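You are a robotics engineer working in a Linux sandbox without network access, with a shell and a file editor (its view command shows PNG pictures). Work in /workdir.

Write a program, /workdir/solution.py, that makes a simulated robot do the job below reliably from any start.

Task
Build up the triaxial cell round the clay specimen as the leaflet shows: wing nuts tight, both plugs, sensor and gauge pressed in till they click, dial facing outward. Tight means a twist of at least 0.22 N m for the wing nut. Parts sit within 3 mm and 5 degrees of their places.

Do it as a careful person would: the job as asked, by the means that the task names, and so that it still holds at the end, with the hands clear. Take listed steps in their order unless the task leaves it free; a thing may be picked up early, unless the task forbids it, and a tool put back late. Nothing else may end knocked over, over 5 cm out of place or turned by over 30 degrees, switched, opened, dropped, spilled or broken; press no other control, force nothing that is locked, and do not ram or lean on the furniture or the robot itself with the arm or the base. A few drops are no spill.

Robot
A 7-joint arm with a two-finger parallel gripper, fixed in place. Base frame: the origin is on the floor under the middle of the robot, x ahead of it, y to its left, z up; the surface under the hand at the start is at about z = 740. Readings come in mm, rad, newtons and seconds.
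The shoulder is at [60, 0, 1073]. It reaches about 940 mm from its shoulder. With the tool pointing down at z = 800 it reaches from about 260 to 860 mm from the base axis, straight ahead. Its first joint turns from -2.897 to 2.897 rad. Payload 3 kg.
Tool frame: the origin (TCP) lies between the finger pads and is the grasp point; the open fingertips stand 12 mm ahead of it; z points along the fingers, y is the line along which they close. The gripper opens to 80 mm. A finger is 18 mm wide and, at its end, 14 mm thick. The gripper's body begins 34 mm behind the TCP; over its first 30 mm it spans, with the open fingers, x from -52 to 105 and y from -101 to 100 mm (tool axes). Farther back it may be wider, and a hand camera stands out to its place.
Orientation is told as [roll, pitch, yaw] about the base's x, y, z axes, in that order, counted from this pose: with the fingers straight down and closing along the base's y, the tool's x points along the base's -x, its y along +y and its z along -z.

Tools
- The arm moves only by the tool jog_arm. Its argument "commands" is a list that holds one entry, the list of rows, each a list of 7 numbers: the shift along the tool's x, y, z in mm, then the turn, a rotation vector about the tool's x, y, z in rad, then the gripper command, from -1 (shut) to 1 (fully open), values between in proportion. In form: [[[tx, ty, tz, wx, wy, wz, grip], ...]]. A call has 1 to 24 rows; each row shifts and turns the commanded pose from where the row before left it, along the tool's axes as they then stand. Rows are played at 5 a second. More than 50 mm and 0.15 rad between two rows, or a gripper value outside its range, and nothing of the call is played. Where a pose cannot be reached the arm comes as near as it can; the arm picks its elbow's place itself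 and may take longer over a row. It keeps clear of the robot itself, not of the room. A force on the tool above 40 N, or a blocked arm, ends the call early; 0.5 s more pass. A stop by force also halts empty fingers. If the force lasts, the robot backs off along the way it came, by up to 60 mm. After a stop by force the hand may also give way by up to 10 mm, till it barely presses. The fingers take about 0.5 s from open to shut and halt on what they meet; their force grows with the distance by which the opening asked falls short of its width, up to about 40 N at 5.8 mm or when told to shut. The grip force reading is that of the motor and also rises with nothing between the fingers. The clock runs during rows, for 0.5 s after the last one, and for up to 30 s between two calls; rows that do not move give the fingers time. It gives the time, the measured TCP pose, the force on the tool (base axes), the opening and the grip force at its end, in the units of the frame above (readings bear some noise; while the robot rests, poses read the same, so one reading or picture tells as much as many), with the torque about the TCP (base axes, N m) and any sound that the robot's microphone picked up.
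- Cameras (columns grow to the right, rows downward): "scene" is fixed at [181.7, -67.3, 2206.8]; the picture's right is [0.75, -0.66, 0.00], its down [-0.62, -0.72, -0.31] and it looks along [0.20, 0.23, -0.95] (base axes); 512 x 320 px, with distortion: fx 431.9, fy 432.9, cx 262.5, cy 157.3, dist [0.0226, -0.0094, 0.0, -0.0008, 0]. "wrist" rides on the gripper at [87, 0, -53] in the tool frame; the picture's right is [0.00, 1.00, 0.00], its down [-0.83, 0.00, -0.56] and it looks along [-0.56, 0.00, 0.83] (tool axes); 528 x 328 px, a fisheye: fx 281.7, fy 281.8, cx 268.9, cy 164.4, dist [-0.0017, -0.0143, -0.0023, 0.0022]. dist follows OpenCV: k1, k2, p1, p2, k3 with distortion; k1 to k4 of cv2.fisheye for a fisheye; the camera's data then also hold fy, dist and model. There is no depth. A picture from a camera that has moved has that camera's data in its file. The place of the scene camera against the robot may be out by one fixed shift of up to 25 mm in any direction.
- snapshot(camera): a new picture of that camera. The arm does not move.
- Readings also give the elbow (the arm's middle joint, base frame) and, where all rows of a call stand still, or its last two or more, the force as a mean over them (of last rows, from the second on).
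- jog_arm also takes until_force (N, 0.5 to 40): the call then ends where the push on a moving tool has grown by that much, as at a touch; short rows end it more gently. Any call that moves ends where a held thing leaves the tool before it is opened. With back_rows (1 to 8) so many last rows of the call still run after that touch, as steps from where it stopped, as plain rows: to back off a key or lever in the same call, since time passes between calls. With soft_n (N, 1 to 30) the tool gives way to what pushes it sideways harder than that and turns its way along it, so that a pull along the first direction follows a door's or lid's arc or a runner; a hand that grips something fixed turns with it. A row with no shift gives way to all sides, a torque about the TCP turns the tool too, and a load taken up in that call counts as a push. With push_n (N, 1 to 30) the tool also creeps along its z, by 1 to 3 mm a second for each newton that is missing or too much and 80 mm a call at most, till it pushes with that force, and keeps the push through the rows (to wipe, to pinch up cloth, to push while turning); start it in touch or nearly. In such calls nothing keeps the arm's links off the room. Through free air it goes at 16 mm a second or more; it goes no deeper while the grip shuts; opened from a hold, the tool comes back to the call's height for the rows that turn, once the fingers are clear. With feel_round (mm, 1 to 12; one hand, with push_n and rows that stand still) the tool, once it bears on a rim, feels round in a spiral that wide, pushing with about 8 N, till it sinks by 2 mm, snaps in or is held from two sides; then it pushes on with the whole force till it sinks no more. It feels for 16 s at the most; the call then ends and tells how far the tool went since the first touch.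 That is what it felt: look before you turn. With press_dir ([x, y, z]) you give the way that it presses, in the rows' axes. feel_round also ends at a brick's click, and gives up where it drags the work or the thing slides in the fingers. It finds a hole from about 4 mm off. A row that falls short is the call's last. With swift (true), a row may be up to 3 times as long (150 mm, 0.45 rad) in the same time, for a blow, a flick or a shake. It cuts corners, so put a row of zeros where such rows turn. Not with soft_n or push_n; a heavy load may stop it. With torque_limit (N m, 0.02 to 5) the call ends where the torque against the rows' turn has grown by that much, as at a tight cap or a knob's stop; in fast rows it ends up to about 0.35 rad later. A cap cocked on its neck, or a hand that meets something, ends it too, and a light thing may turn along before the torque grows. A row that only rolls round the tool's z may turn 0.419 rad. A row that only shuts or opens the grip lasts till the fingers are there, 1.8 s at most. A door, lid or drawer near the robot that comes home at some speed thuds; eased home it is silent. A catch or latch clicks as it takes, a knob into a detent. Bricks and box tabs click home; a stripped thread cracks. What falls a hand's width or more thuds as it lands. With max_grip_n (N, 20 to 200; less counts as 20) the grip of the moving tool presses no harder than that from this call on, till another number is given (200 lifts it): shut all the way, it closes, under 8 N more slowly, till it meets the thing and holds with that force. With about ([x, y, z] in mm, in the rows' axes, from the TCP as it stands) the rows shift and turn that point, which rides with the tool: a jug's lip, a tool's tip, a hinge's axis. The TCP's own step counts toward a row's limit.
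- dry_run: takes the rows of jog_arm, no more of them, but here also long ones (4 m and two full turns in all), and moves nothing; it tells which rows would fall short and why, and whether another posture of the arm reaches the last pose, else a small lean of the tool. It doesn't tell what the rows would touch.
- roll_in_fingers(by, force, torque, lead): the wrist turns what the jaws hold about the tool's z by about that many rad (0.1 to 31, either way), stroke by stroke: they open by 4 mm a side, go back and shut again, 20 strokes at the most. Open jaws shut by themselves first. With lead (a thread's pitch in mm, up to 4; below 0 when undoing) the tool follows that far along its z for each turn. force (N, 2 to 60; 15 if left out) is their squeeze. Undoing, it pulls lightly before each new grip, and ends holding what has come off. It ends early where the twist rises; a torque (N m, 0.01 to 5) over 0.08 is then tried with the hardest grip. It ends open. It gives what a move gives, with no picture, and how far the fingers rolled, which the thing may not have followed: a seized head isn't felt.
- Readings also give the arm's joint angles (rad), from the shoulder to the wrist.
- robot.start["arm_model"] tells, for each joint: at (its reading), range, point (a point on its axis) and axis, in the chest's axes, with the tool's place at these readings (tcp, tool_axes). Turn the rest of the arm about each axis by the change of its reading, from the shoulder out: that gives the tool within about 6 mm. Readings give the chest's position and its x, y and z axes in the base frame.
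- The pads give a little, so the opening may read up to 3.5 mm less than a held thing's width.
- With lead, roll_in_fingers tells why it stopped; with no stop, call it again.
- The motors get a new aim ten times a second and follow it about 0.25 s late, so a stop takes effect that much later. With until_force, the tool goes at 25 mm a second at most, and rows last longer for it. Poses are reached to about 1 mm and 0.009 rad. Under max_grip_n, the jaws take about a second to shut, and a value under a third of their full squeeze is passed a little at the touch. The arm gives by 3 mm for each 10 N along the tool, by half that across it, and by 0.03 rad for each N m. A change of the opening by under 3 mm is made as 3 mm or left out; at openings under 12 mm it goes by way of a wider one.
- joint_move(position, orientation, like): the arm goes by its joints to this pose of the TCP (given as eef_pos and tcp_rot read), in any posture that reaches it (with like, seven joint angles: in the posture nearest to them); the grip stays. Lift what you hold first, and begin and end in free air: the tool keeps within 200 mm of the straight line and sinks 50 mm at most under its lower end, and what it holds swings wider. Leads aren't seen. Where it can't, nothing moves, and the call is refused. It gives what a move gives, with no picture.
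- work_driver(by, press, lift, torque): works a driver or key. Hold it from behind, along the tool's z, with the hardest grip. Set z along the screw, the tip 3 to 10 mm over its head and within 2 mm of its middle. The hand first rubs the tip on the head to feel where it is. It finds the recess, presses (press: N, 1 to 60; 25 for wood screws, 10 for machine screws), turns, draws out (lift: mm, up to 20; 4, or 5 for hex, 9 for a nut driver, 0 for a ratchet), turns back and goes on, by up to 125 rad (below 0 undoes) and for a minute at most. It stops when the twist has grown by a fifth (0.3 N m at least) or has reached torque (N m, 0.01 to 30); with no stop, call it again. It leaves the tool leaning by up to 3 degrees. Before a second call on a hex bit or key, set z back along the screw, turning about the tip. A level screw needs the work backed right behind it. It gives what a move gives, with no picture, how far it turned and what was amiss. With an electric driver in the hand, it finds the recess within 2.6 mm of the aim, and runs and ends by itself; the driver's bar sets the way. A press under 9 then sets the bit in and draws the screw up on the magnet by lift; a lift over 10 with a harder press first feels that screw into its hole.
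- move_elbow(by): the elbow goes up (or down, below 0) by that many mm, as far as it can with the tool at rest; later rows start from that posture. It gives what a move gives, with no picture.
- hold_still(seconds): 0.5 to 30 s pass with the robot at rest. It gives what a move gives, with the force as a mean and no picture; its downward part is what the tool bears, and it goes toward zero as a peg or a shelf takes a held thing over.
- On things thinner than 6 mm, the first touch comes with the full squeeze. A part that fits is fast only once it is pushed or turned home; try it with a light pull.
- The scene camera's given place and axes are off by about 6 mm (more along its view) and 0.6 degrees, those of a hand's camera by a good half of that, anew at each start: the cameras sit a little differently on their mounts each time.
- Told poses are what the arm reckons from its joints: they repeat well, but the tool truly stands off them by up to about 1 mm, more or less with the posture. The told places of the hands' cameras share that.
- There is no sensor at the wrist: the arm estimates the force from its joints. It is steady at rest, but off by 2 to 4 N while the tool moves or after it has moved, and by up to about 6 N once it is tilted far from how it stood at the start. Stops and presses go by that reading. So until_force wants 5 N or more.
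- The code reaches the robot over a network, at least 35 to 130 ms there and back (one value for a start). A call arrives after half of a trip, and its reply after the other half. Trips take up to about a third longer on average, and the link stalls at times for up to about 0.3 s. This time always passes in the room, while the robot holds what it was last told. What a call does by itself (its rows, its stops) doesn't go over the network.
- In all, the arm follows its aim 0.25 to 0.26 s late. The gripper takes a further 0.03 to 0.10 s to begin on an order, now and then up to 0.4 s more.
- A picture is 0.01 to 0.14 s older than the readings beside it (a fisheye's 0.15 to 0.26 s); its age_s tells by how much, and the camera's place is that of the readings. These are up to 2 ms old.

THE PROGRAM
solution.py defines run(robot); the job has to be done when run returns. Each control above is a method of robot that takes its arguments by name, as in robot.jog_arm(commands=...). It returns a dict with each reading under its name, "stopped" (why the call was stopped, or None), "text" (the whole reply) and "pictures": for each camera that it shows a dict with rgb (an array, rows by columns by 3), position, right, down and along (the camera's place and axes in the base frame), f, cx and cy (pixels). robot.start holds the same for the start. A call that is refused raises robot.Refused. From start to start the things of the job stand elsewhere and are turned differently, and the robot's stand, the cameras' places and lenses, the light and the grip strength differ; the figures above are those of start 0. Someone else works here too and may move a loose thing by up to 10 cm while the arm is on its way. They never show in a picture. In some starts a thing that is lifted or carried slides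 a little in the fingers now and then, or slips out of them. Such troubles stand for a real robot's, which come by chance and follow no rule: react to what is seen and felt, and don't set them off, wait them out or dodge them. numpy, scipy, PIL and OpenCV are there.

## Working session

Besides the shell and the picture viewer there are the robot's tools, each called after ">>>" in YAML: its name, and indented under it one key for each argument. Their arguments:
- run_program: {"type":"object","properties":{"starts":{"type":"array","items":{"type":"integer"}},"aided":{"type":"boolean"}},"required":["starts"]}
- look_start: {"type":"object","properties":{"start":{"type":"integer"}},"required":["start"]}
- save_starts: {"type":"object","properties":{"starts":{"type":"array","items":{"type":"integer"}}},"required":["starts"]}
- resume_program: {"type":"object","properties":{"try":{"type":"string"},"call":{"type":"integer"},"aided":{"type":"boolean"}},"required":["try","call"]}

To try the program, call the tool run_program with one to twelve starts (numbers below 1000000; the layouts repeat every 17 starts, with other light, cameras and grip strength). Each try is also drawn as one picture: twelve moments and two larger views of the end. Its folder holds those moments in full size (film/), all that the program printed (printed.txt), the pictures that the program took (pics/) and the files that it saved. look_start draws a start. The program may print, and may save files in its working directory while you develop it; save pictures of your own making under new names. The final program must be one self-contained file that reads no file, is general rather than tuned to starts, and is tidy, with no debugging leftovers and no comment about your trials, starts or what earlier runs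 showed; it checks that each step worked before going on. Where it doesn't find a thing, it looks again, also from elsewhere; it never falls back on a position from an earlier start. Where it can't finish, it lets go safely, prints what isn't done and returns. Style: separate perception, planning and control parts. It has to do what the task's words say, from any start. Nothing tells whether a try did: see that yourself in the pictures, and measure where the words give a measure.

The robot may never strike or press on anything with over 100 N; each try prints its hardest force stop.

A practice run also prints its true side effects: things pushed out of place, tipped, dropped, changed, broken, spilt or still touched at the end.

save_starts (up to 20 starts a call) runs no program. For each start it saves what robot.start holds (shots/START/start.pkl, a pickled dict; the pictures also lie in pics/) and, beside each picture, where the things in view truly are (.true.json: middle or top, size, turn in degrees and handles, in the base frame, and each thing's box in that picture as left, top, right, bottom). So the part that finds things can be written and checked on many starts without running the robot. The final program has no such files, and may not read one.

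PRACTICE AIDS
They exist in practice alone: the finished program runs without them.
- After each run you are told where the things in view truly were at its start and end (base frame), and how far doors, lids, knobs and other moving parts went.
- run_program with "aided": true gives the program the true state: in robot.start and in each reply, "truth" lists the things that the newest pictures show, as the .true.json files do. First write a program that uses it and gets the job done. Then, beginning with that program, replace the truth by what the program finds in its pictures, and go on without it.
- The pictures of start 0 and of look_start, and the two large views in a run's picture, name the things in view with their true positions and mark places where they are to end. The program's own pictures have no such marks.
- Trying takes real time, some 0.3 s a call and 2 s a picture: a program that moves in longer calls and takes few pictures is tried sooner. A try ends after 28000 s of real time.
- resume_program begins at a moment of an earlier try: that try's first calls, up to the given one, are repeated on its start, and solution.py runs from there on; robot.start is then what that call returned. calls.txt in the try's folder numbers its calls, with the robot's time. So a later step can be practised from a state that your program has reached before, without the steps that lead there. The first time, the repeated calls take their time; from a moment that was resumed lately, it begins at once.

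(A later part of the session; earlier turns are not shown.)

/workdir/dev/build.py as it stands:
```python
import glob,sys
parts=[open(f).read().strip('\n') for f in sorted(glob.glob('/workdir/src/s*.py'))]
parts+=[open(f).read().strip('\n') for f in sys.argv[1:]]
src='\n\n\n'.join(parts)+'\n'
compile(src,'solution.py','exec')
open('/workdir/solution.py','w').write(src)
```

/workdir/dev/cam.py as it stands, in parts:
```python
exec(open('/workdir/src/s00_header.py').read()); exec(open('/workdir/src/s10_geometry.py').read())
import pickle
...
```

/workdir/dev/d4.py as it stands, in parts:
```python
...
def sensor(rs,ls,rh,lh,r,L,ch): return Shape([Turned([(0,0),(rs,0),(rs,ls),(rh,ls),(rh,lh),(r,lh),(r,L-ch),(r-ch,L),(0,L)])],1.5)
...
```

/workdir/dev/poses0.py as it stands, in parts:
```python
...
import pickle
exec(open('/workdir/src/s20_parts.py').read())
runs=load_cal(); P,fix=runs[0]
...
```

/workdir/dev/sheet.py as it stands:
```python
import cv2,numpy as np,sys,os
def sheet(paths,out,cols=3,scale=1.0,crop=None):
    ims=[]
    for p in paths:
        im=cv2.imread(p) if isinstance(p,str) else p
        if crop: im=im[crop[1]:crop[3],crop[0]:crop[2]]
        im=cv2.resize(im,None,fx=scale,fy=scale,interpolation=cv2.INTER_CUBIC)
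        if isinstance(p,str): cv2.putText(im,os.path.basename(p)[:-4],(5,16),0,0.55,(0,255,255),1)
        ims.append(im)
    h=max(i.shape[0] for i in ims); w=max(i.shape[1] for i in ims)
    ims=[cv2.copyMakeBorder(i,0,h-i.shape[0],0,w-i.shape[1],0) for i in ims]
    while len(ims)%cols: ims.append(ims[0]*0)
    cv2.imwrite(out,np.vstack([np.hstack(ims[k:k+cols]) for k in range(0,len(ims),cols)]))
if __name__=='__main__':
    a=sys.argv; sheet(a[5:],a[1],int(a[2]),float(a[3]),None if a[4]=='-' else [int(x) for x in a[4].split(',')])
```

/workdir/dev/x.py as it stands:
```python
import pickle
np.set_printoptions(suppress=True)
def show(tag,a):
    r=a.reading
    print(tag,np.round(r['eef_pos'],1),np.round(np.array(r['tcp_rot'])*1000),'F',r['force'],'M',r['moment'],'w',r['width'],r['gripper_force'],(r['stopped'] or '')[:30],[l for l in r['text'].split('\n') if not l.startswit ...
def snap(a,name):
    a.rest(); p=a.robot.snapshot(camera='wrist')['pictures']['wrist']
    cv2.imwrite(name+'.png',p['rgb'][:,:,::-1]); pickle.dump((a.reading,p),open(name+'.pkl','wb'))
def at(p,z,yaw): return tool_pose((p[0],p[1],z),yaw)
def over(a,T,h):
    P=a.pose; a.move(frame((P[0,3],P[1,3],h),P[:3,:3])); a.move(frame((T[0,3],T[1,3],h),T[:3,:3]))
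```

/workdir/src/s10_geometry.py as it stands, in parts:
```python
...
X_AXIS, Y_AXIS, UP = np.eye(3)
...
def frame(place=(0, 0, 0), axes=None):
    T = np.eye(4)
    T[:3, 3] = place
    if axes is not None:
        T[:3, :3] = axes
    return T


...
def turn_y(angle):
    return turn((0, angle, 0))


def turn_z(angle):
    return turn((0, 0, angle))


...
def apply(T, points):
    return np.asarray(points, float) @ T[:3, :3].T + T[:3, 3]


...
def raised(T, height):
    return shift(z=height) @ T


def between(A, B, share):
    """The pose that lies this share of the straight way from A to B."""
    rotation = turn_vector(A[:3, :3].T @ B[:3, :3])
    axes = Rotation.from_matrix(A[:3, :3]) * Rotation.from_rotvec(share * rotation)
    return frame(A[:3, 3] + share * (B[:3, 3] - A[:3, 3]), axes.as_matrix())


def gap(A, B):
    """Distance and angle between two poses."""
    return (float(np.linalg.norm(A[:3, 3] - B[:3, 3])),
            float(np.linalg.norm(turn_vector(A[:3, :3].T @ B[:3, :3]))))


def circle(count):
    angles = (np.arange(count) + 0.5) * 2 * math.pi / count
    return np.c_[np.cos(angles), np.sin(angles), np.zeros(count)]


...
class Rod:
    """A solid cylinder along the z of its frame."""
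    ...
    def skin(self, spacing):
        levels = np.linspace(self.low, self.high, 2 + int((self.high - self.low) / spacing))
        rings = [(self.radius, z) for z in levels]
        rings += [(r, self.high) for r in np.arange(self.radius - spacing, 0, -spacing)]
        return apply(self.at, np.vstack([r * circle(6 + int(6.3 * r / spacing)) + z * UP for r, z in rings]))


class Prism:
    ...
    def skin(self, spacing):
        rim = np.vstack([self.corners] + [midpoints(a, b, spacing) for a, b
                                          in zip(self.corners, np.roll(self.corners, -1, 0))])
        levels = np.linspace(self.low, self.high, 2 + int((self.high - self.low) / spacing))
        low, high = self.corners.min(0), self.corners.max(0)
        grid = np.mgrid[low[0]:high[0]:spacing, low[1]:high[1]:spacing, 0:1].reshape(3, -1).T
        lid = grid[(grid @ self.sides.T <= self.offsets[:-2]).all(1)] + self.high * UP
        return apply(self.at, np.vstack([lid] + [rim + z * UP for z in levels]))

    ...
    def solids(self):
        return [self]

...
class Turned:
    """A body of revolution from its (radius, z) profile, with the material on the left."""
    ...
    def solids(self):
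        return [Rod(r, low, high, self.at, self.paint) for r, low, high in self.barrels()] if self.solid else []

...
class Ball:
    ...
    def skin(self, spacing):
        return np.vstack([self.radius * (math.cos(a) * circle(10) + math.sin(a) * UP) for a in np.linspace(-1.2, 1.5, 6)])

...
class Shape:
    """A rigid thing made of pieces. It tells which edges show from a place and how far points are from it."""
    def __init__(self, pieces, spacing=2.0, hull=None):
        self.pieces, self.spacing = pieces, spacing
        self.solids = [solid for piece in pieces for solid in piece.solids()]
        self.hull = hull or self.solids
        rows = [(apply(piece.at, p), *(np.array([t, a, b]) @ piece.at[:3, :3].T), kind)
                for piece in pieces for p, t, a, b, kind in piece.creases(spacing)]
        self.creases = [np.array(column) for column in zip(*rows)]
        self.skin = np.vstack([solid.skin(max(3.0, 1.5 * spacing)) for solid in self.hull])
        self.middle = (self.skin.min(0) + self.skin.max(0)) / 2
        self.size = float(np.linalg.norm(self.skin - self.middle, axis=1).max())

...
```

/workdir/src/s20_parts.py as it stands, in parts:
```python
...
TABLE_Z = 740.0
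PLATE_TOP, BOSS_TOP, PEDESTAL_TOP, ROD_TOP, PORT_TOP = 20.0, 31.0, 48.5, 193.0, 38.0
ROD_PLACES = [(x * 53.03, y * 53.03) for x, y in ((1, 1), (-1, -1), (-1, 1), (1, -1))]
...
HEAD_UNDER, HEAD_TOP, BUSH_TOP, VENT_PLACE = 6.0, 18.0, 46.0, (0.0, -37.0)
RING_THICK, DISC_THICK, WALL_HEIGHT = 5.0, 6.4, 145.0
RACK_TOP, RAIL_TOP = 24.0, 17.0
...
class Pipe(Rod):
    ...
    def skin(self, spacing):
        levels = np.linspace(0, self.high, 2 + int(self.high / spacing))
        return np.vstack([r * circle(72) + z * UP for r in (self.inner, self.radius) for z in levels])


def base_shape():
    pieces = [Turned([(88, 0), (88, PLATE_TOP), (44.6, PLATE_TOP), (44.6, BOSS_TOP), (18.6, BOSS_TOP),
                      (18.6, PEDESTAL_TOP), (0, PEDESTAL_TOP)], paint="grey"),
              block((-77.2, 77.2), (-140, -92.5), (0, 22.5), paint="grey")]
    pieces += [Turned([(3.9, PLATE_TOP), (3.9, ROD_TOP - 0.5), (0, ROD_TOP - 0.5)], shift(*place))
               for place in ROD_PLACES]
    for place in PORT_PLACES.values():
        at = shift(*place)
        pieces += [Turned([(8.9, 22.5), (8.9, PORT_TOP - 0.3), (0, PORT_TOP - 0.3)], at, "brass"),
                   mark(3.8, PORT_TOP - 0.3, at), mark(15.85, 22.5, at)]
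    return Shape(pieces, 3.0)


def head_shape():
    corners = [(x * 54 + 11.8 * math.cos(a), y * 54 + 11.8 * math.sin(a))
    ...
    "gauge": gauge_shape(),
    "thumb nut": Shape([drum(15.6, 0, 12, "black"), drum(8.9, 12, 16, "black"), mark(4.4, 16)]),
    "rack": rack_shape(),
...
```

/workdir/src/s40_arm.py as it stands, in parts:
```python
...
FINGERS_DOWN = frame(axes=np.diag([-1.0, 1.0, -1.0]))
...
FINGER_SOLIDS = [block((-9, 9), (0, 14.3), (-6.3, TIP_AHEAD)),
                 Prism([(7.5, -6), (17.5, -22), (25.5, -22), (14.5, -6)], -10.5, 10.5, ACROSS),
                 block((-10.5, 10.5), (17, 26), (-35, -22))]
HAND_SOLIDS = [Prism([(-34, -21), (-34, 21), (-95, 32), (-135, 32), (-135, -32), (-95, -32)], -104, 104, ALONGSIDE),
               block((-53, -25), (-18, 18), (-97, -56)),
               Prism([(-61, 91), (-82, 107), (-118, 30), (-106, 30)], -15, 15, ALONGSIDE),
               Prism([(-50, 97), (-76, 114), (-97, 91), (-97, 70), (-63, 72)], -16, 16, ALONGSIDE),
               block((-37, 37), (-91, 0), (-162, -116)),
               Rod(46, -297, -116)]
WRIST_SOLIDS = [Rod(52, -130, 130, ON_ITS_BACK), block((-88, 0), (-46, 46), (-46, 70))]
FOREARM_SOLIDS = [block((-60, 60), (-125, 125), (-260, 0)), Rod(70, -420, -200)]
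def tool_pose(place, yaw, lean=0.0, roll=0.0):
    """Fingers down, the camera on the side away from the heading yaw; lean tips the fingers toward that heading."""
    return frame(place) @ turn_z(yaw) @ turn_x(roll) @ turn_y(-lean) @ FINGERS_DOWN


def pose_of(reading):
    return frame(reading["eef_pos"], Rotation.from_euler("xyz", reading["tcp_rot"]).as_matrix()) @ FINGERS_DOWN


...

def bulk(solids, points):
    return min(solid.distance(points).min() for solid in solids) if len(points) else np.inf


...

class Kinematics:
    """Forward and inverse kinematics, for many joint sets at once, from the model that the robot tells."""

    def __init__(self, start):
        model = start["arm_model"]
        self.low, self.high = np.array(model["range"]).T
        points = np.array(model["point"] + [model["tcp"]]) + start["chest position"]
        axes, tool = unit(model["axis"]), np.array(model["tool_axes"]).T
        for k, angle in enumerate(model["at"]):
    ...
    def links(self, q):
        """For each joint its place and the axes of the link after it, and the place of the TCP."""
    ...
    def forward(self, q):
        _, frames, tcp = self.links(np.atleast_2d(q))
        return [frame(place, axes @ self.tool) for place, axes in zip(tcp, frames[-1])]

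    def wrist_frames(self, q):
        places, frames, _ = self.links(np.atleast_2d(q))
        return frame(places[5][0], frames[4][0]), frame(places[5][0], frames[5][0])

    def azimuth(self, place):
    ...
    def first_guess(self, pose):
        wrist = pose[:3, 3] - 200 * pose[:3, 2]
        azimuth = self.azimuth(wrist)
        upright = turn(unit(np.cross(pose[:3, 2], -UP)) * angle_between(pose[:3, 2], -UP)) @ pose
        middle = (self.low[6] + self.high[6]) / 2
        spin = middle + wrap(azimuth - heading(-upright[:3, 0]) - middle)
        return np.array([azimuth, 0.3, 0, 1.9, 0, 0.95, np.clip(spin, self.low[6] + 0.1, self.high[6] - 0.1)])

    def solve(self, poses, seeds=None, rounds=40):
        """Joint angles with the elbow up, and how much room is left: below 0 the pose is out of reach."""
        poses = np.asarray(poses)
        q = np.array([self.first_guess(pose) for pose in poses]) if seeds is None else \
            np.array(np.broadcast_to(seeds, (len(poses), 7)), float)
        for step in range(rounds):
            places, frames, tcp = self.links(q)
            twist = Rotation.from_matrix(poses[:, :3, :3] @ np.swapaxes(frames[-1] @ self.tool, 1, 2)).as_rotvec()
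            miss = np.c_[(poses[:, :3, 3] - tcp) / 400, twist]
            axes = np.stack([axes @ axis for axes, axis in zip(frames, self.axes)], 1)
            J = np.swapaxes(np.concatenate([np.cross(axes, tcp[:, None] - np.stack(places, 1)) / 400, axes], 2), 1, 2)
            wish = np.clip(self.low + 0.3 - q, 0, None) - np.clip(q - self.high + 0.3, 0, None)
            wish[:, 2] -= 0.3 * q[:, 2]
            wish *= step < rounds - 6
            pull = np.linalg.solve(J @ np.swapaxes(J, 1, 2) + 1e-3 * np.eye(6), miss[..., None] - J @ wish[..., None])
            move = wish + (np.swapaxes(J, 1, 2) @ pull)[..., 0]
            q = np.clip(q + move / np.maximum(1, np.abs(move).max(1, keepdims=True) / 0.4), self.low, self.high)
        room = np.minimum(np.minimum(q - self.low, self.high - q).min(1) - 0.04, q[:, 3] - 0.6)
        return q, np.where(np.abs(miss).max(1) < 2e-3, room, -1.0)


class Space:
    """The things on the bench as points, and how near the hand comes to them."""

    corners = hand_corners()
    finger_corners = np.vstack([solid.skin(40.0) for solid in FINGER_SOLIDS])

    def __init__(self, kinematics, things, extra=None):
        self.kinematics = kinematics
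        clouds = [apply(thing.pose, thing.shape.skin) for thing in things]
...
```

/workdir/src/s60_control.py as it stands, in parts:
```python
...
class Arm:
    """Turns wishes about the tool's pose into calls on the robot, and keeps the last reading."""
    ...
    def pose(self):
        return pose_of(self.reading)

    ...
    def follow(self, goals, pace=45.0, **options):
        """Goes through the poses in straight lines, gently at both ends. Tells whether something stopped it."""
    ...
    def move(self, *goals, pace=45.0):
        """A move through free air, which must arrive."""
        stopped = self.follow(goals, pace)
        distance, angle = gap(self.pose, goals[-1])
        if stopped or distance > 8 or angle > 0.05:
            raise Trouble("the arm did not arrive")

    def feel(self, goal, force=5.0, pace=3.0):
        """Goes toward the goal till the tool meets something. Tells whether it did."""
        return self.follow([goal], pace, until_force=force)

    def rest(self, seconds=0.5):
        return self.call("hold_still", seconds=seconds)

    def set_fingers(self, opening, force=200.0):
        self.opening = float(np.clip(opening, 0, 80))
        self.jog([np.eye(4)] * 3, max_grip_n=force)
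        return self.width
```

View /workdir/dev/a.png

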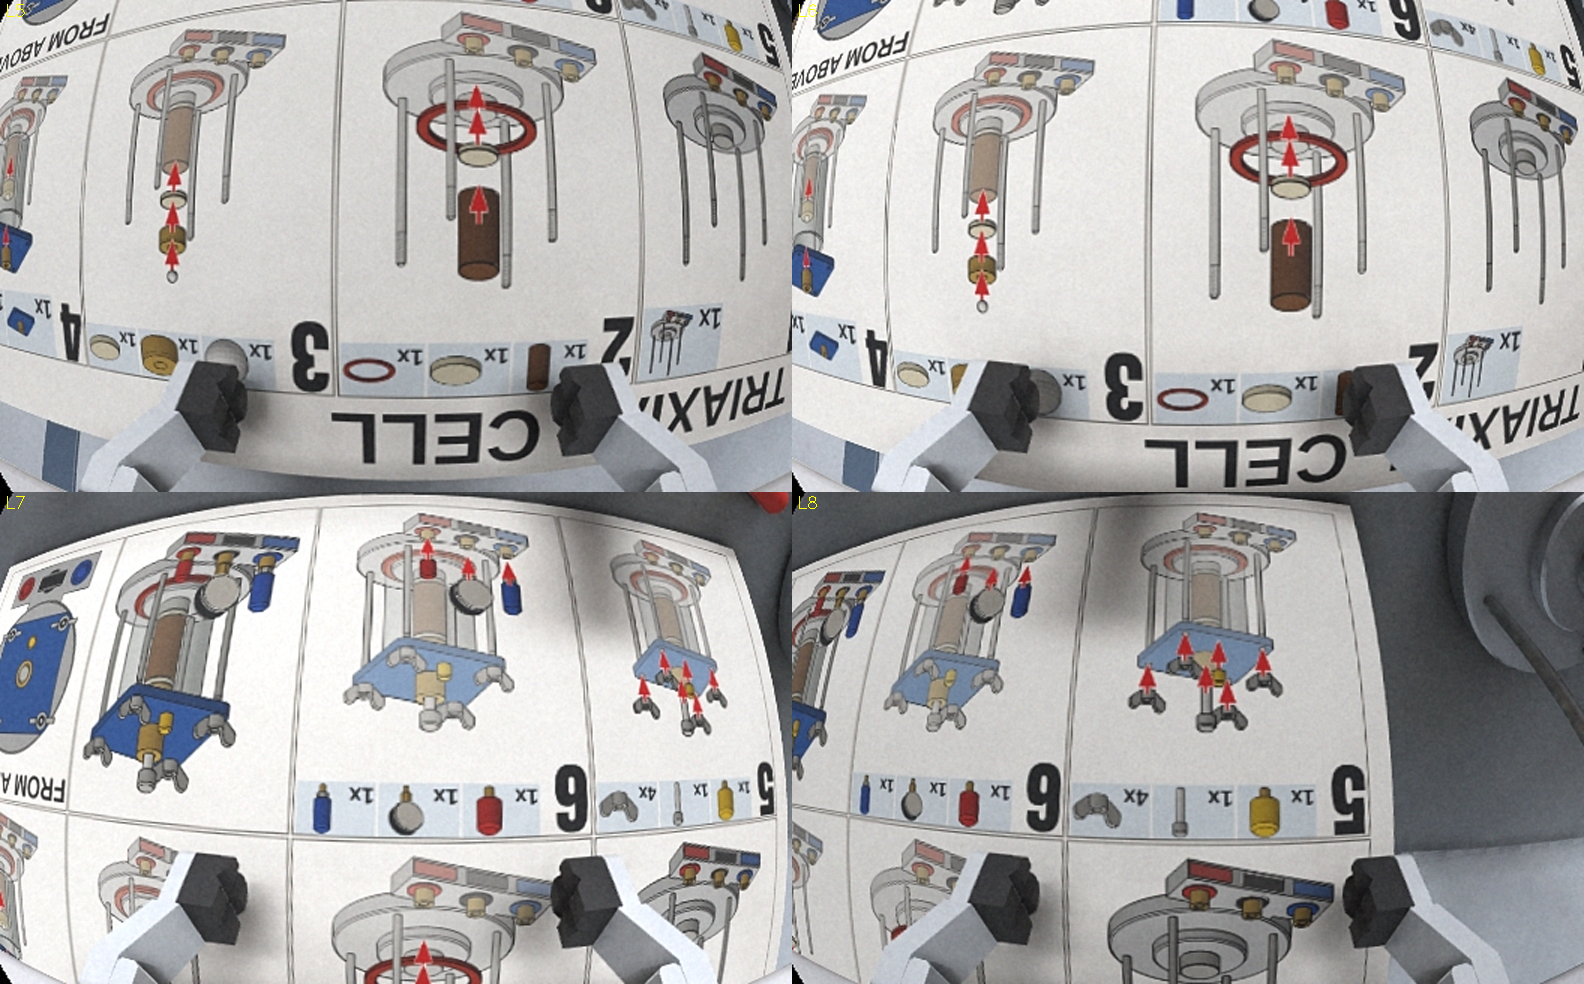

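```bash
cd /workdir
python3 - <<'EOF'
p='/workdir/src/s10_geometry.py'; s=open(p).read()
s=s.replace("rings += [(r, self.high) for r in np.arange(self.radius - spacing, 0, -spacing)]",
 "rings += [(r, z) for r in np.arange(self.radius - spacing, 0, -spacing) for z in (self.low, self.high)]")
s=s.replace('''        lid = grid[(grid @ self.sides.T <= self.offsets[:-2]).all(1)] + self.high * UP
        return apply(self.at, np.vstack([lid] + [rim + z * UP for z in levels]))''','''        lid = grid[(grid @ self.sides.T <= self.offsets[:-2]).all(1)]
        return apply(self.at, np.vstack([lid + self.low * UP, lid + self.high * UP] + [rim + z * UP for z in levels]))''')
s=s.replace("solid.skin(max(3.0, 1.5 * spacing))","solid.skin(min(3.0, 1.3 * spacing))")
s=s.replace("for a in np.linspace(-1.2, 1.5, 6)])","for a in np.linspace(-1.5, 1.5, 9)])").replace("math.cos(a) * circle(10)","math.cos(a) * circle(16)")
open(p,'w').write(s)
p='/workdir/src/s20_parts.py'; s=open(p).read()
s=s.replace("= 20.0, 31.0, 48.5, 193.0, 38.0","= 22.0, 34.0, 50.0, 193.0, 38.0").replace("5.0, 6.4, 145.0","5.0, 7.0, 145.0")
s=s.replace('''Turned([(88, 0), (88, PLATE_TOP), (44.6, PLATE_TOP), (44.6, BOSS_TOP), (18.6, BOSS_TOP),
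                      (18.6, PEDESTAL_TOP), (0, PEDESTAL_TOP)], paint="grey"),''','''Turned([(88, 0), (88, PLATE_TOP - 2), (86, PLATE_TOP), (45, PLATE_TOP), (45, BOSS_TOP - 3), (42, BOSS_TOP),
                      (19, BOSS_TOP), (19, PEDESTAL_TOP - 1), (18, PEDESTAL_TOP), (0, PEDESTAL_TOP)], paint="grey"),''')
s=s.replace('''        levels = np.linspace(0, self.high, 2 + int(self.high / spacing))
        return np.vstack([r * circle(72) + z * UP for r in (self.inner, self.radius) for z in levels])''','''        levels = np.linspace(0, self.high, 2 + int(self.high / 12))
        radii = np.linspace(self.inner, self.radius, 2 + int((self.radius - self.inner) / spacing))
        return np.vstack([r * circle(int(6.3 * r / spacing)) + z * UP for r in radii for z in levels])''')
s=s.replace('''    return Shape(pieces, 3.0)


def head_shape''','''    steps = [Rod(86, 0, PLATE_TOP), Rod(42, 0, BOSS_TOP), Rod(18, 0, PEDESTAL_TOP)]
    return Shape(pieces, 3.0, hull=steps + [solid for piece in pieces for solid in piece.solids()])


def head_shape''')
s=s.replace('"thumb nut"','"holder"')
open(p,'w').write(s)

p='/workdir/src/s40_arm.py'; s=open(p).read()
a=s.index('def bulk('); b=s.index('class Kinematics')
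s=s[:a]+'''def cloud(solids, spacing):
    return np.vstack([solid.skin(spacing) for solid in solids])


def finger_points(opening):
    one = FINGER_POINTS + (0, opening / 2, 0)
    return np.vstack([one, one * (1, -1, 1)])


FINGER_POINTS, HAND_POINTS = cloud(FINGER_SOLIDS, 4.5), cloud(HAND_SOLIDS, 12.0)
FOREARM_POINTS, WRIST_POINTS = cloud(FOREARM_SOLIDS, 40.0), cloud(WRIST_SOLIDS, 25.0)


'''+s[b:]
s=s.replace('''        return [frame(place, axes @ self.tool) for place, axes in zip(tcp, frames[-1])]

    def wrist_frames(self, q):
        places, frames, _ = self.links(np.atleast_2d(q))
        return frame(places[5][0], frames[4][0]), frame(places[5][0], frames[5][0])
''','''        return np.array([frame(place, axes @ self.tool) for place, axes in zip(tcp, frames[-1])])

    def wrist_frames(self, q):
        """The frames of the forearm and of the wrist, both at the sixth joint."""
        places, frames, _ = self.links(q)
        return [np.array([frame(*pair) for pair in zip(places[5], frames[k])]) for k in (4, 5)]
''')
s=s.replace('''    def solve(self, poses, seeds=None, rounds=40):
        """Joint angles with the elbow up, and how much room is left: below 0 the pose is out of reach."""
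        poses = np.asarray(poses)
        q = np.array([self.first_guess(pose) for pose in poses]) if seeds is None else \\
            np.array(np.broadcast_to(seeds, (len(poses), 7)), float)
''','''    def reach(self, poses):
        """Joint angles with the elbow up, and how much room is left: below 0 the pose is out of reach."""
        poses = np.asarray(poses)
        guesses = np.array([self.first_guess(pose) for pose in poses])
        q, room = guesses.copy(), np.full(len(poses), -1.0)
        near = np.linalg.norm(poses[:, :3, 3] - 207 * poses[:, :3, 2] - self.shoulder, axis=1) < 810
        for twist in (0.0, -1.4, 1.4):
            open_ = np.flatnonzero(near & (room < 0.15))
            if len(open_):
                found, left = self.solve(poses[open_], guesses[open_] + twist * np.array([0, 0, 0, 0, 1, 0, -0.8]))
                better = left > room[open_]
                q[open_[better]], room[open_[better]] = found[better], left[better]
        return q, room

    def solve(self, poses, seeds, rounds=30):
        poses = np.asarray(poses)
        q = np.array(np.broadcast_to(seeds, (len(poses), 7)), float)
''')
s=s[:s.index('class Space')]+'''def disk(radius):
    size = int(radius + 0.5)
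    return (np.hypot(*np.mgrid[-size:size + 1, -size:size + 1]) <= radius + 0.3).astype(np.uint8)


class Space:
    """The bench as a map of heights, one cell a millimetre. Where the hand has room, it can also rise freely."""

    MARGINS = (1, 2, 4, 7, 12, 20)

    def __init__(self, kinematics, things):
        self.kinematics = kinematics
        points = np.vstack([apply(thing.pose, thing.shape.skin) for thing in things])
        self.corner = np.floor(points[:, :2].min(0)) - 30
        cells = np.rint(points[:, :2] - self.corner).astype(int)
        heights = np.zeros(cells.max(0) + 30, np.float32)
        np.maximum.at(heights, (cells[:, 0], cells[:, 1]), (points[:, 2] - TABLE_Z).astype(np.float32))
        heights = cv2.morphologyEx(heights, cv2.MORPH_CLOSE, np.ones((5, 5), np.uint8))
        self.maps, grown = {}, 0
        for margin in self.MARGINS:
            self.maps[margin] = heights = cv2.dilate(heights, disk(margin - grown))
            grown = margin

    def lack(self, poses, points, margin):
        """How far each pose must rise for its points to stand over everything within the margin of them."""
        heights, lacks = self.maps[margin], []
        for chunk in np.array_split(np.asarray(poses, np.float32), 1 + len(poses) // 100):
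            x, y, z = np.swapaxes(chunk[:, :3, :3] @ points.T.astype(np.float32) + chunk[:, :3, 3:], 0, 1)
            rows = np.clip(x - np.float32(self.corner[0] - 0.5), 0, heights.shape[0] - 1).astype(np.intp)
            columns = np.clip(y - np.float32(self.corner[1] - 0.5), 0, heights.shape[1] - 1).astype(np.intp)
            lacks.append((heights[rows, columns] - z).max(1, initial=-np.inf) + TABLE_Z)
        return np.concatenate(lacks)

    def arm_lack(self, q):
        forearm, wrist = self.kinematics.wrist_frames(q)
        return np.maximum(self.lack(forearm, FOREARM_POINTS, 20), self.lack(wrist, WRIST_POINTS, 12))

    def crowds_robot(self, poses):
        ends = np.array([(110.0, 0, -70), (0, 104, -60), (0, -104, -60), (0, 0, 0), (-53, 0, -70), (0, 0, -200)])
        offsets = (poses[:, :2, :3] @ ends.T + poses[:, :2, 3:]) - self.kinematics.shoulder[:2, None]
        return np.linalg.norm(offsets, axis=1).min(1) < 190

    def grade(self, poses, opening):
        """From 0, where the hand would touch something, to 4, where it has ample room."""
        grades, fingers = np.zeros(len(poses), int), finger_points(opening)
        left = np.flatnonzero(~self.crowds_robot(poses))
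        for grade, (near, far) in enumerate(((1, 4), (2, 4), (4, 7), (7, 12)), 1):
            left = left[self.lack(poses[left], fingers, near) < 0.0]
            left = left[self.lack(poses[left], HAND_POINTS, far) < -1.5 * grade]
            grades[left] = grade
        return grades

    def cruise_lack(self, poses, opening, load):
        """How far the poses must rise for the hand and the points of its load to travel safely."""
        return np.max([self.lack(poses, points, 20) for points in (finger_points(opening), HAND_POINTS, load)], 0) + 18
'''
open(p,'w').write(s)
EOF
cat > dev/e8.py <<'EOF'
def run(robot):
    a=Arm(robot); a.move(raised(a.aim,20))
    for yaw in np.linspace(1.5,0,5): a.move(tool_pose((60+560*math.cos(yaw),560*math.sin(yaw)-30,1050),yaw))
    a.set_fingers(20)
    for lean,roll in ((0,0),(0.2,0),(0.4,0),(0.6,0),(0.8,0),(0.9,0),(1.0,0),(1.1,0),(1.2,0),(-0.3,0),(-0.5,0),(-0.6,0),(-0.7,0),(0,0.2),(0,0.4),(0,0.6)):
        T=tool_pose((600,-40,740),0.0,-lean,roll) if lean<0 else tool_pose((600,-40,740),math.pi,-lean,roll)
        T=tool_pose((600,-40,740),0.0,-lean,roll) if lean<=0 else frame((600,-40,740))@turn_y(-lean)@turn_z(math.pi)@FINGERS_DOWN
        a.move(raised(a.aim,60)) if a.aim[2,3]<800 else None
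        if gap(a.aim,T)[1]>2.5: a.move(frame((600,-40,900),a.aim[:3,:3]),tool_pose((600,-40,900),math.pi/2))
        a.move(raised(T,120)); a.move(raised(T,50)); a.feel(T,pace=4); a.rest()
        low=lambda P:apply(a.pose,P)[:,2].min()-740
        print(lean,roll,'tcp',round(a.pose[2,3]-740,2),'xz',a.pose[2,0].round(2),'fingers',round(low(finger_points(20)),2),'hand',round(low(HAND_POINTS),2),a.reading['force'])
EOF
python3 dev/build.py dev/x.py dev/e8.py
```

```text
(no output)
```

>>> run_program:
  starts: [0]

```text
start 0: the program crashed; ended at 58 s after 29 calls; force stops 1, the hardest at 40 N; side effects: none; picture: runs/015_start0/film.png
truly, at the start (base frame, mm): cell base middle [525.0, 409.0, 837.0], turned -48.0 degrees; red sealing ring middle [258.0, 420.0, 759.0], turned -30.0 degrees; porous disc middle [128.0, 454.0, 760.0], turned -30.0 degrees; clay specimen middle [702.0, 251.0, 778.0], turned 102.0 degrees; porous disc middle [163.0, 516.0, 760.0], turned -30.0 degrees; brass loading cap middle [358.0, 318.0, 750.0], turned -173.0 degrees; clear cell wall middle [420.0, 577.0, 812.0], turned -26.0 degrees; blue cell head middle [232.0, 705.0, 763.0], turned -21.0 degrees; loading ram middle [298.0, 259.0, 778.0], turned 156.0 degrees; wing nut middle [481.0, 99.0, 749.0], turned 35.0 degrees; wing nut middle [878.0, 74.0, 749.0], turned -13.0 degrees; wing nut middle [758.0, -42.0, 749.0], turned 4.0 degrees; wing nut middle [801.0, 122.0, 749.0], turned -176.0 degrees; yellow vent plug middle [362.0, 158.0, 748.0], turned -82.0 degrees; blue pressure sensor middle [579.0, 265.0, 751.0], turned -142.0 degrees; pressure gauge middle [453.0, 249.0, 751.0], turned 98.0 degrees
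truly, at the end (base frame, mm): cell base middle [525.0, 409.0, 837.0], turned -48.0 degrees; red sealing ring middle [258.0, 420.0, 759.0], turned -30.0 degrees; porous disc middle [128.0, 454.0, 760.0], turned -30.0 degrees; clay specimen middle [702.0, 251.0, 778.0], turned 102.0 degrees; porous disc middle [163.0, 516.0, 760.0], turned -30.0 degrees; brass loading cap middle [358.0, 318.0, 750.0], turned -173.0 degrees; steel ball middle [513.0, 168.0, 747.0], turned -83.0 degrees; clear cell wall middle [420.0, 577.0, 812.0], turned -26.0 degrees; blue cell head middle [232.0, 705.0, 763.0], turned -21.0 degrees; loading ram middle [298.0, 259.0, 778.0], turned 156.0 degrees; wing nut middle [481.0, 99.0, 749.0], turned 35.0 degrees; wing nut middle [878.0, 74.0, 749.0], turned -13.0 degrees; wing nut middle [758.0, -42.0, 749.0], turned 4.0 degrees; wing nut middle [801.0, 122.0, 749.0], turned -176.0 degrees; yellow vent plug middle [362.0, 158.0, 748.0], turned -82.0 degrees; blue pressure sensor middle [579.0, 265.0, 751.0], turned -142.0 degrees
0 0 tcp 12.4 xz 0.0 fingers 0.2 hand 46.4 [1.3, -0.8, -0.1]
0.2 0 tcp 13.7 xz 0.2 fingers -0.12 hand 42.52 [0.6, 0.7, -0.6]
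0.4 0 tcp 14.8 xz 0.39 fingers 0.02 hand 37.81 [1.0, 0.4, -0.9]
0.6 0 tcp 15.3 xz 0.56 fingers -0.03 hand 31.09 [-0.1, 0.6, -0.5]
Traceback (most recent call last):
  File "solution.py", line 755, in run
    a.move(raised(T,120)); a.move(raised(T,50)); a.feel(T,pace=4); a.rest()
    ~~~~~~^^^^^^^^^^^^^^^
  File "solution.py", line 718, in move
    raise Trouble("the arm did not arrive")
<run_path>.Trouble: the arm did not arrive
```

```bash
cd /workdir && ls runs/015_start0/film; tail -4 runs/015_start0/calls.txt; python3 -c "
import cv2,glob
f=sorted(glob.glob('runs/015_start0/film/*'))
print([cv2.imread(x).shape for x in f[-3:]])"; python3 dev/sheet.py dev/a.png 3 1.0 - $(ls runs/015_start0/film/* | tail -3)
```

```text
00_0s.png
01_7s.png
02_14s.png
03_20s.png
04_25s.png
05_33s.png
06_33s.png
07_38s.png
08_46s.png
09_51s.png
10_57s.png
11_58s.png
26 54.3 s jog_arm
27 55.4 s hold_still
28 56.9 s jog_arm
29 58.0 s jog_arm
[(400, 640, 3), (400, 640, 3), (400, 640, 3)]
```

View /workdir/dev/a.png

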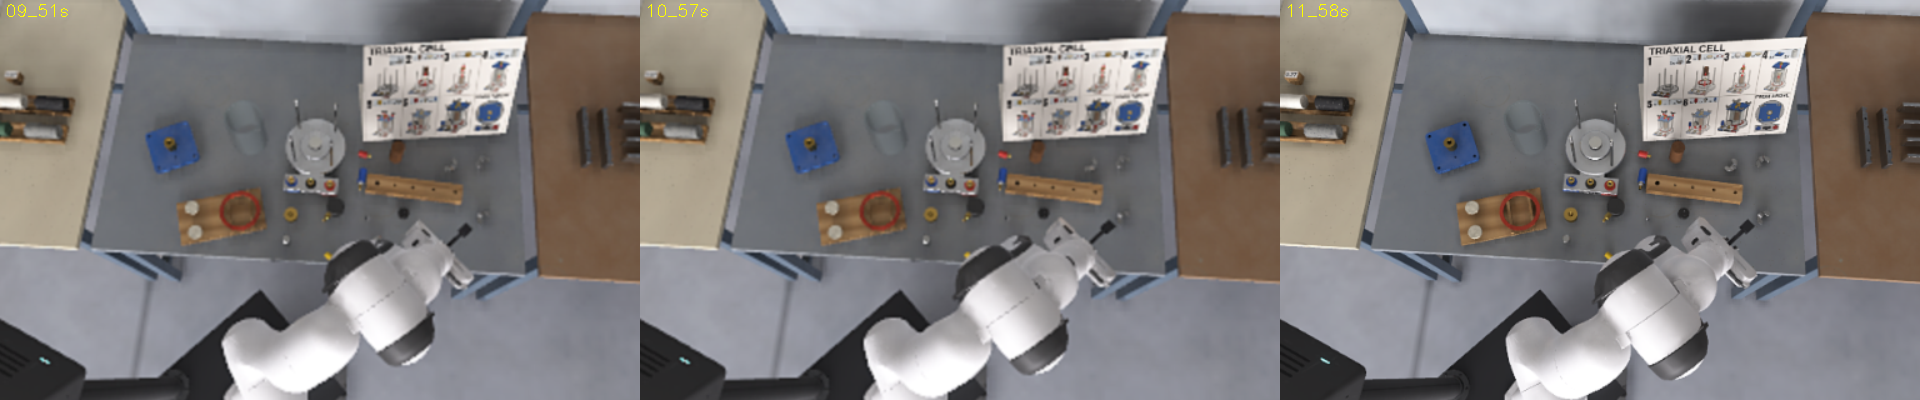

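```bash
cd /workdir && cat > dev/e8b.py <<'EOF'
def run(robot):
    a=Arm(robot); a.opening=20; print(a.pose.round(2),a.joints)
    T=frame((600,-40,740))@turn_y(-0.8)@turn_z(math.pi)@FINGERS_DOWN
    for s in (0.25,0.5,0.75,1):
        a.follow([between(pose_of(robot.start),raised(T,120),s)]); show(s,a); print(a.joints)
    print(a.reading['text'])
EOF
python3 dev/build.py dev/x.py dev/e8b.py
```

```text
(no output)
```

>>> resume_program:
  try: "015_start0"
  call: 28

```text
start 0: the program ran to its end; ended at 61 s after 4 calls; force stops 1, the hardest at 40 N; side effects: none; picture: runs/016_start0/film.png
truly, at the start (base frame, mm): cell base middle [525.0, 409.0, 837.0], turned -48.0 degrees; red sealing ring middle [258.0, 420.0, 759.0], turned -30.0 degrees; porous disc middle [128.0, 454.0, 760.0], turned -30.0 degrees; clay specimen middle [702.0, 251.0, 778.0], turned 102.0 degrees; porous disc middle [163.0, 516.0, 760.0], turned -30.0 degrees; brass loading cap middle [358.0, 318.0, 750.0], turned -173.0 degrees; clear cell wall middle [420.0, 577.0, 812.0], turned -26.0 degrees; blue cell head middle [232.0, 705.0, 763.0], turned -21.0 degrees; loading ram middle [298.0, 259.0, 778.0], turned 156.0 degrees; wing nut middle [481.0, 99.0, 749.0], turned 35.0 degrees; wing nut middle [878.0, 74.0, 749.0], turned -13.0 degrees; wing nut middle [758.0, -42.0, 749.0], turned 4.0 degrees; wing nut middle [801.0, 122.0, 749.0], turned -176.0 degrees; yellow vent plug middle [362.0, 158.0, 748.0], turned -82.0 degrees; blue pressure sensor middle [579.0, 265.0, 751.0], turned -142.0 degrees; pressure gauge middle [453.0, 249.0, 751.0], turned 98.0 degrees
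truly, at the end (base frame, mm): cell base middle [525.0, 409.0, 837.0], turned -48.0 degrees; red sealing ring middle [258.0, 420.0, 759.0], turned -30.0 degrees; porous disc middle [128.0, 454.0, 760.0], turned -30.0 degrees; clay specimen middle [702.0, 251.0, 778.0], turned 102.0 degrees; porous disc middle [163.0, 516.0, 760.0], turned -30.0 degrees; brass loading cap middle [358.0, 318.0, 750.0], turned -173.0 degrees; steel ball middle [513.0, 168.0, 747.0], turned -83.0 degrees; clear cell wall middle [420.0, 577.0, 812.0], turned -26.0 degrees; blue cell head middle [232.0, 705.0, 763.0], turned -21.0 degrees; loading ram middle [298.0, 259.0, 778.0], turned 156.0 degrees; wing nut middle [481.0, 99.0, 749.0], turned 35.0 degrees; wing nut middle [878.0, 74.0, 749.0], turned -13.0 degrees; wing nut middle [758.0, -42.0, 749.0], turned 4.0 degrees; wing nut middle [801.0, 122.0, 749.0], turned -176.0 degrees; yellow vent plug middle [362.0, 158.0, 748.0], turned -82.0 degrees; blue pressure sensor middle [579.0, 265.0, 751.0], turned -142.0 degrees
[[  0.83   0.     0.56 601.1 ]
 [ -0.    -1.     0.01 -39.8 ]
 [  0.56  -0.01  -0.83 815.4 ]
 [  0.     0.     0.     1.  ]] [-0.246  0.51   0.147  2.512 -0.031 -0.461 -3.25 ]
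0.25 [600.5 -40.2 826.1] [   -2.   642. -3138.] F [0.3, 0.1, 0.4] M [-0.14, -0.07, -0.14] w 20.1 0.1  ['stops so far: 1, the hardest at 40 N']
[-0.243  0.501  0.143  2.532 -0.037 -0.527 -3.248]
0.5 [601.3 -40.6 838.3] [    4.   682. -3137.] F [0.1, 0.8, -1.1] M [-0.08, -0.13, -0.25] w 20.1 0.0  ['stops so far: 1, the hardest at 40 N']
[-0.243  0.482  0.141  2.55  -0.044 -0.565 -3.243]
0.75 [601.  -40.8 839.1] [   -3.   690. -3141.] F [0.8, 1.5, -1.0] M [-0.17, -0.2, -0.23] w 20.1 0.0  ['out of reach, approached as far as the arm can: row 1 (row 1: joint 6 at its end (1 is at the shoulder); short by 5.0 mm and 0.035 rad)', 'stops so far: 1, the hardest at 40 N']
[-0.295  0.487  0.197  2.552 -0.019 -0.571 -3.278]
1 [601.1 -40.6 840.8] [   -5.   690. -3141.] F [0.7, 0.6, -0.3] M [-0.1, -0.19, -0.06] w 20.1 0.1  ['out of reach, approached as far as the arm can: row 1 (row 1: joint 6 at its end (1 is at the shoulder); short by 6.0 mm and 0.035 rad)', 'stops so far: 1, the hardest at 40 N']
[-0.297  0.482  0.197  2.553 -0.021 -0.567 -3.276]
time_s: 60.7
eef_pos: [601.1, -40.6, 840.8]
tcp_rot: [-0.005, 0.69, -3.141]
force: [0.7, 0.6, -0.3]
moment: [-0.1, -0.19, -0.06]
width: 20.1
gripper_force: 0.1
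joint angles: [-0.297, 0.482, 0.197, 2.553, -0.021, -0.567, -3.276]
elbow: [273.0, -48.2, 1316.1]
out of reach, approached as far as the arm can: row 1 (row 1: joint 6 at its end (1 is at the shoulder); short by 6.0 mm and 0.035 rad)
joints allow a turn about the tool's z of: [5.411, -0.698]
chest position: [0.0, 0.0, 1072.7]
chest axes: [[1.0, 0.0, 0.0], [0.0, 1.0, 0.0], [0.0, 0.0, 1.0]]
stops so far: 1, the hardest at 40 N
```

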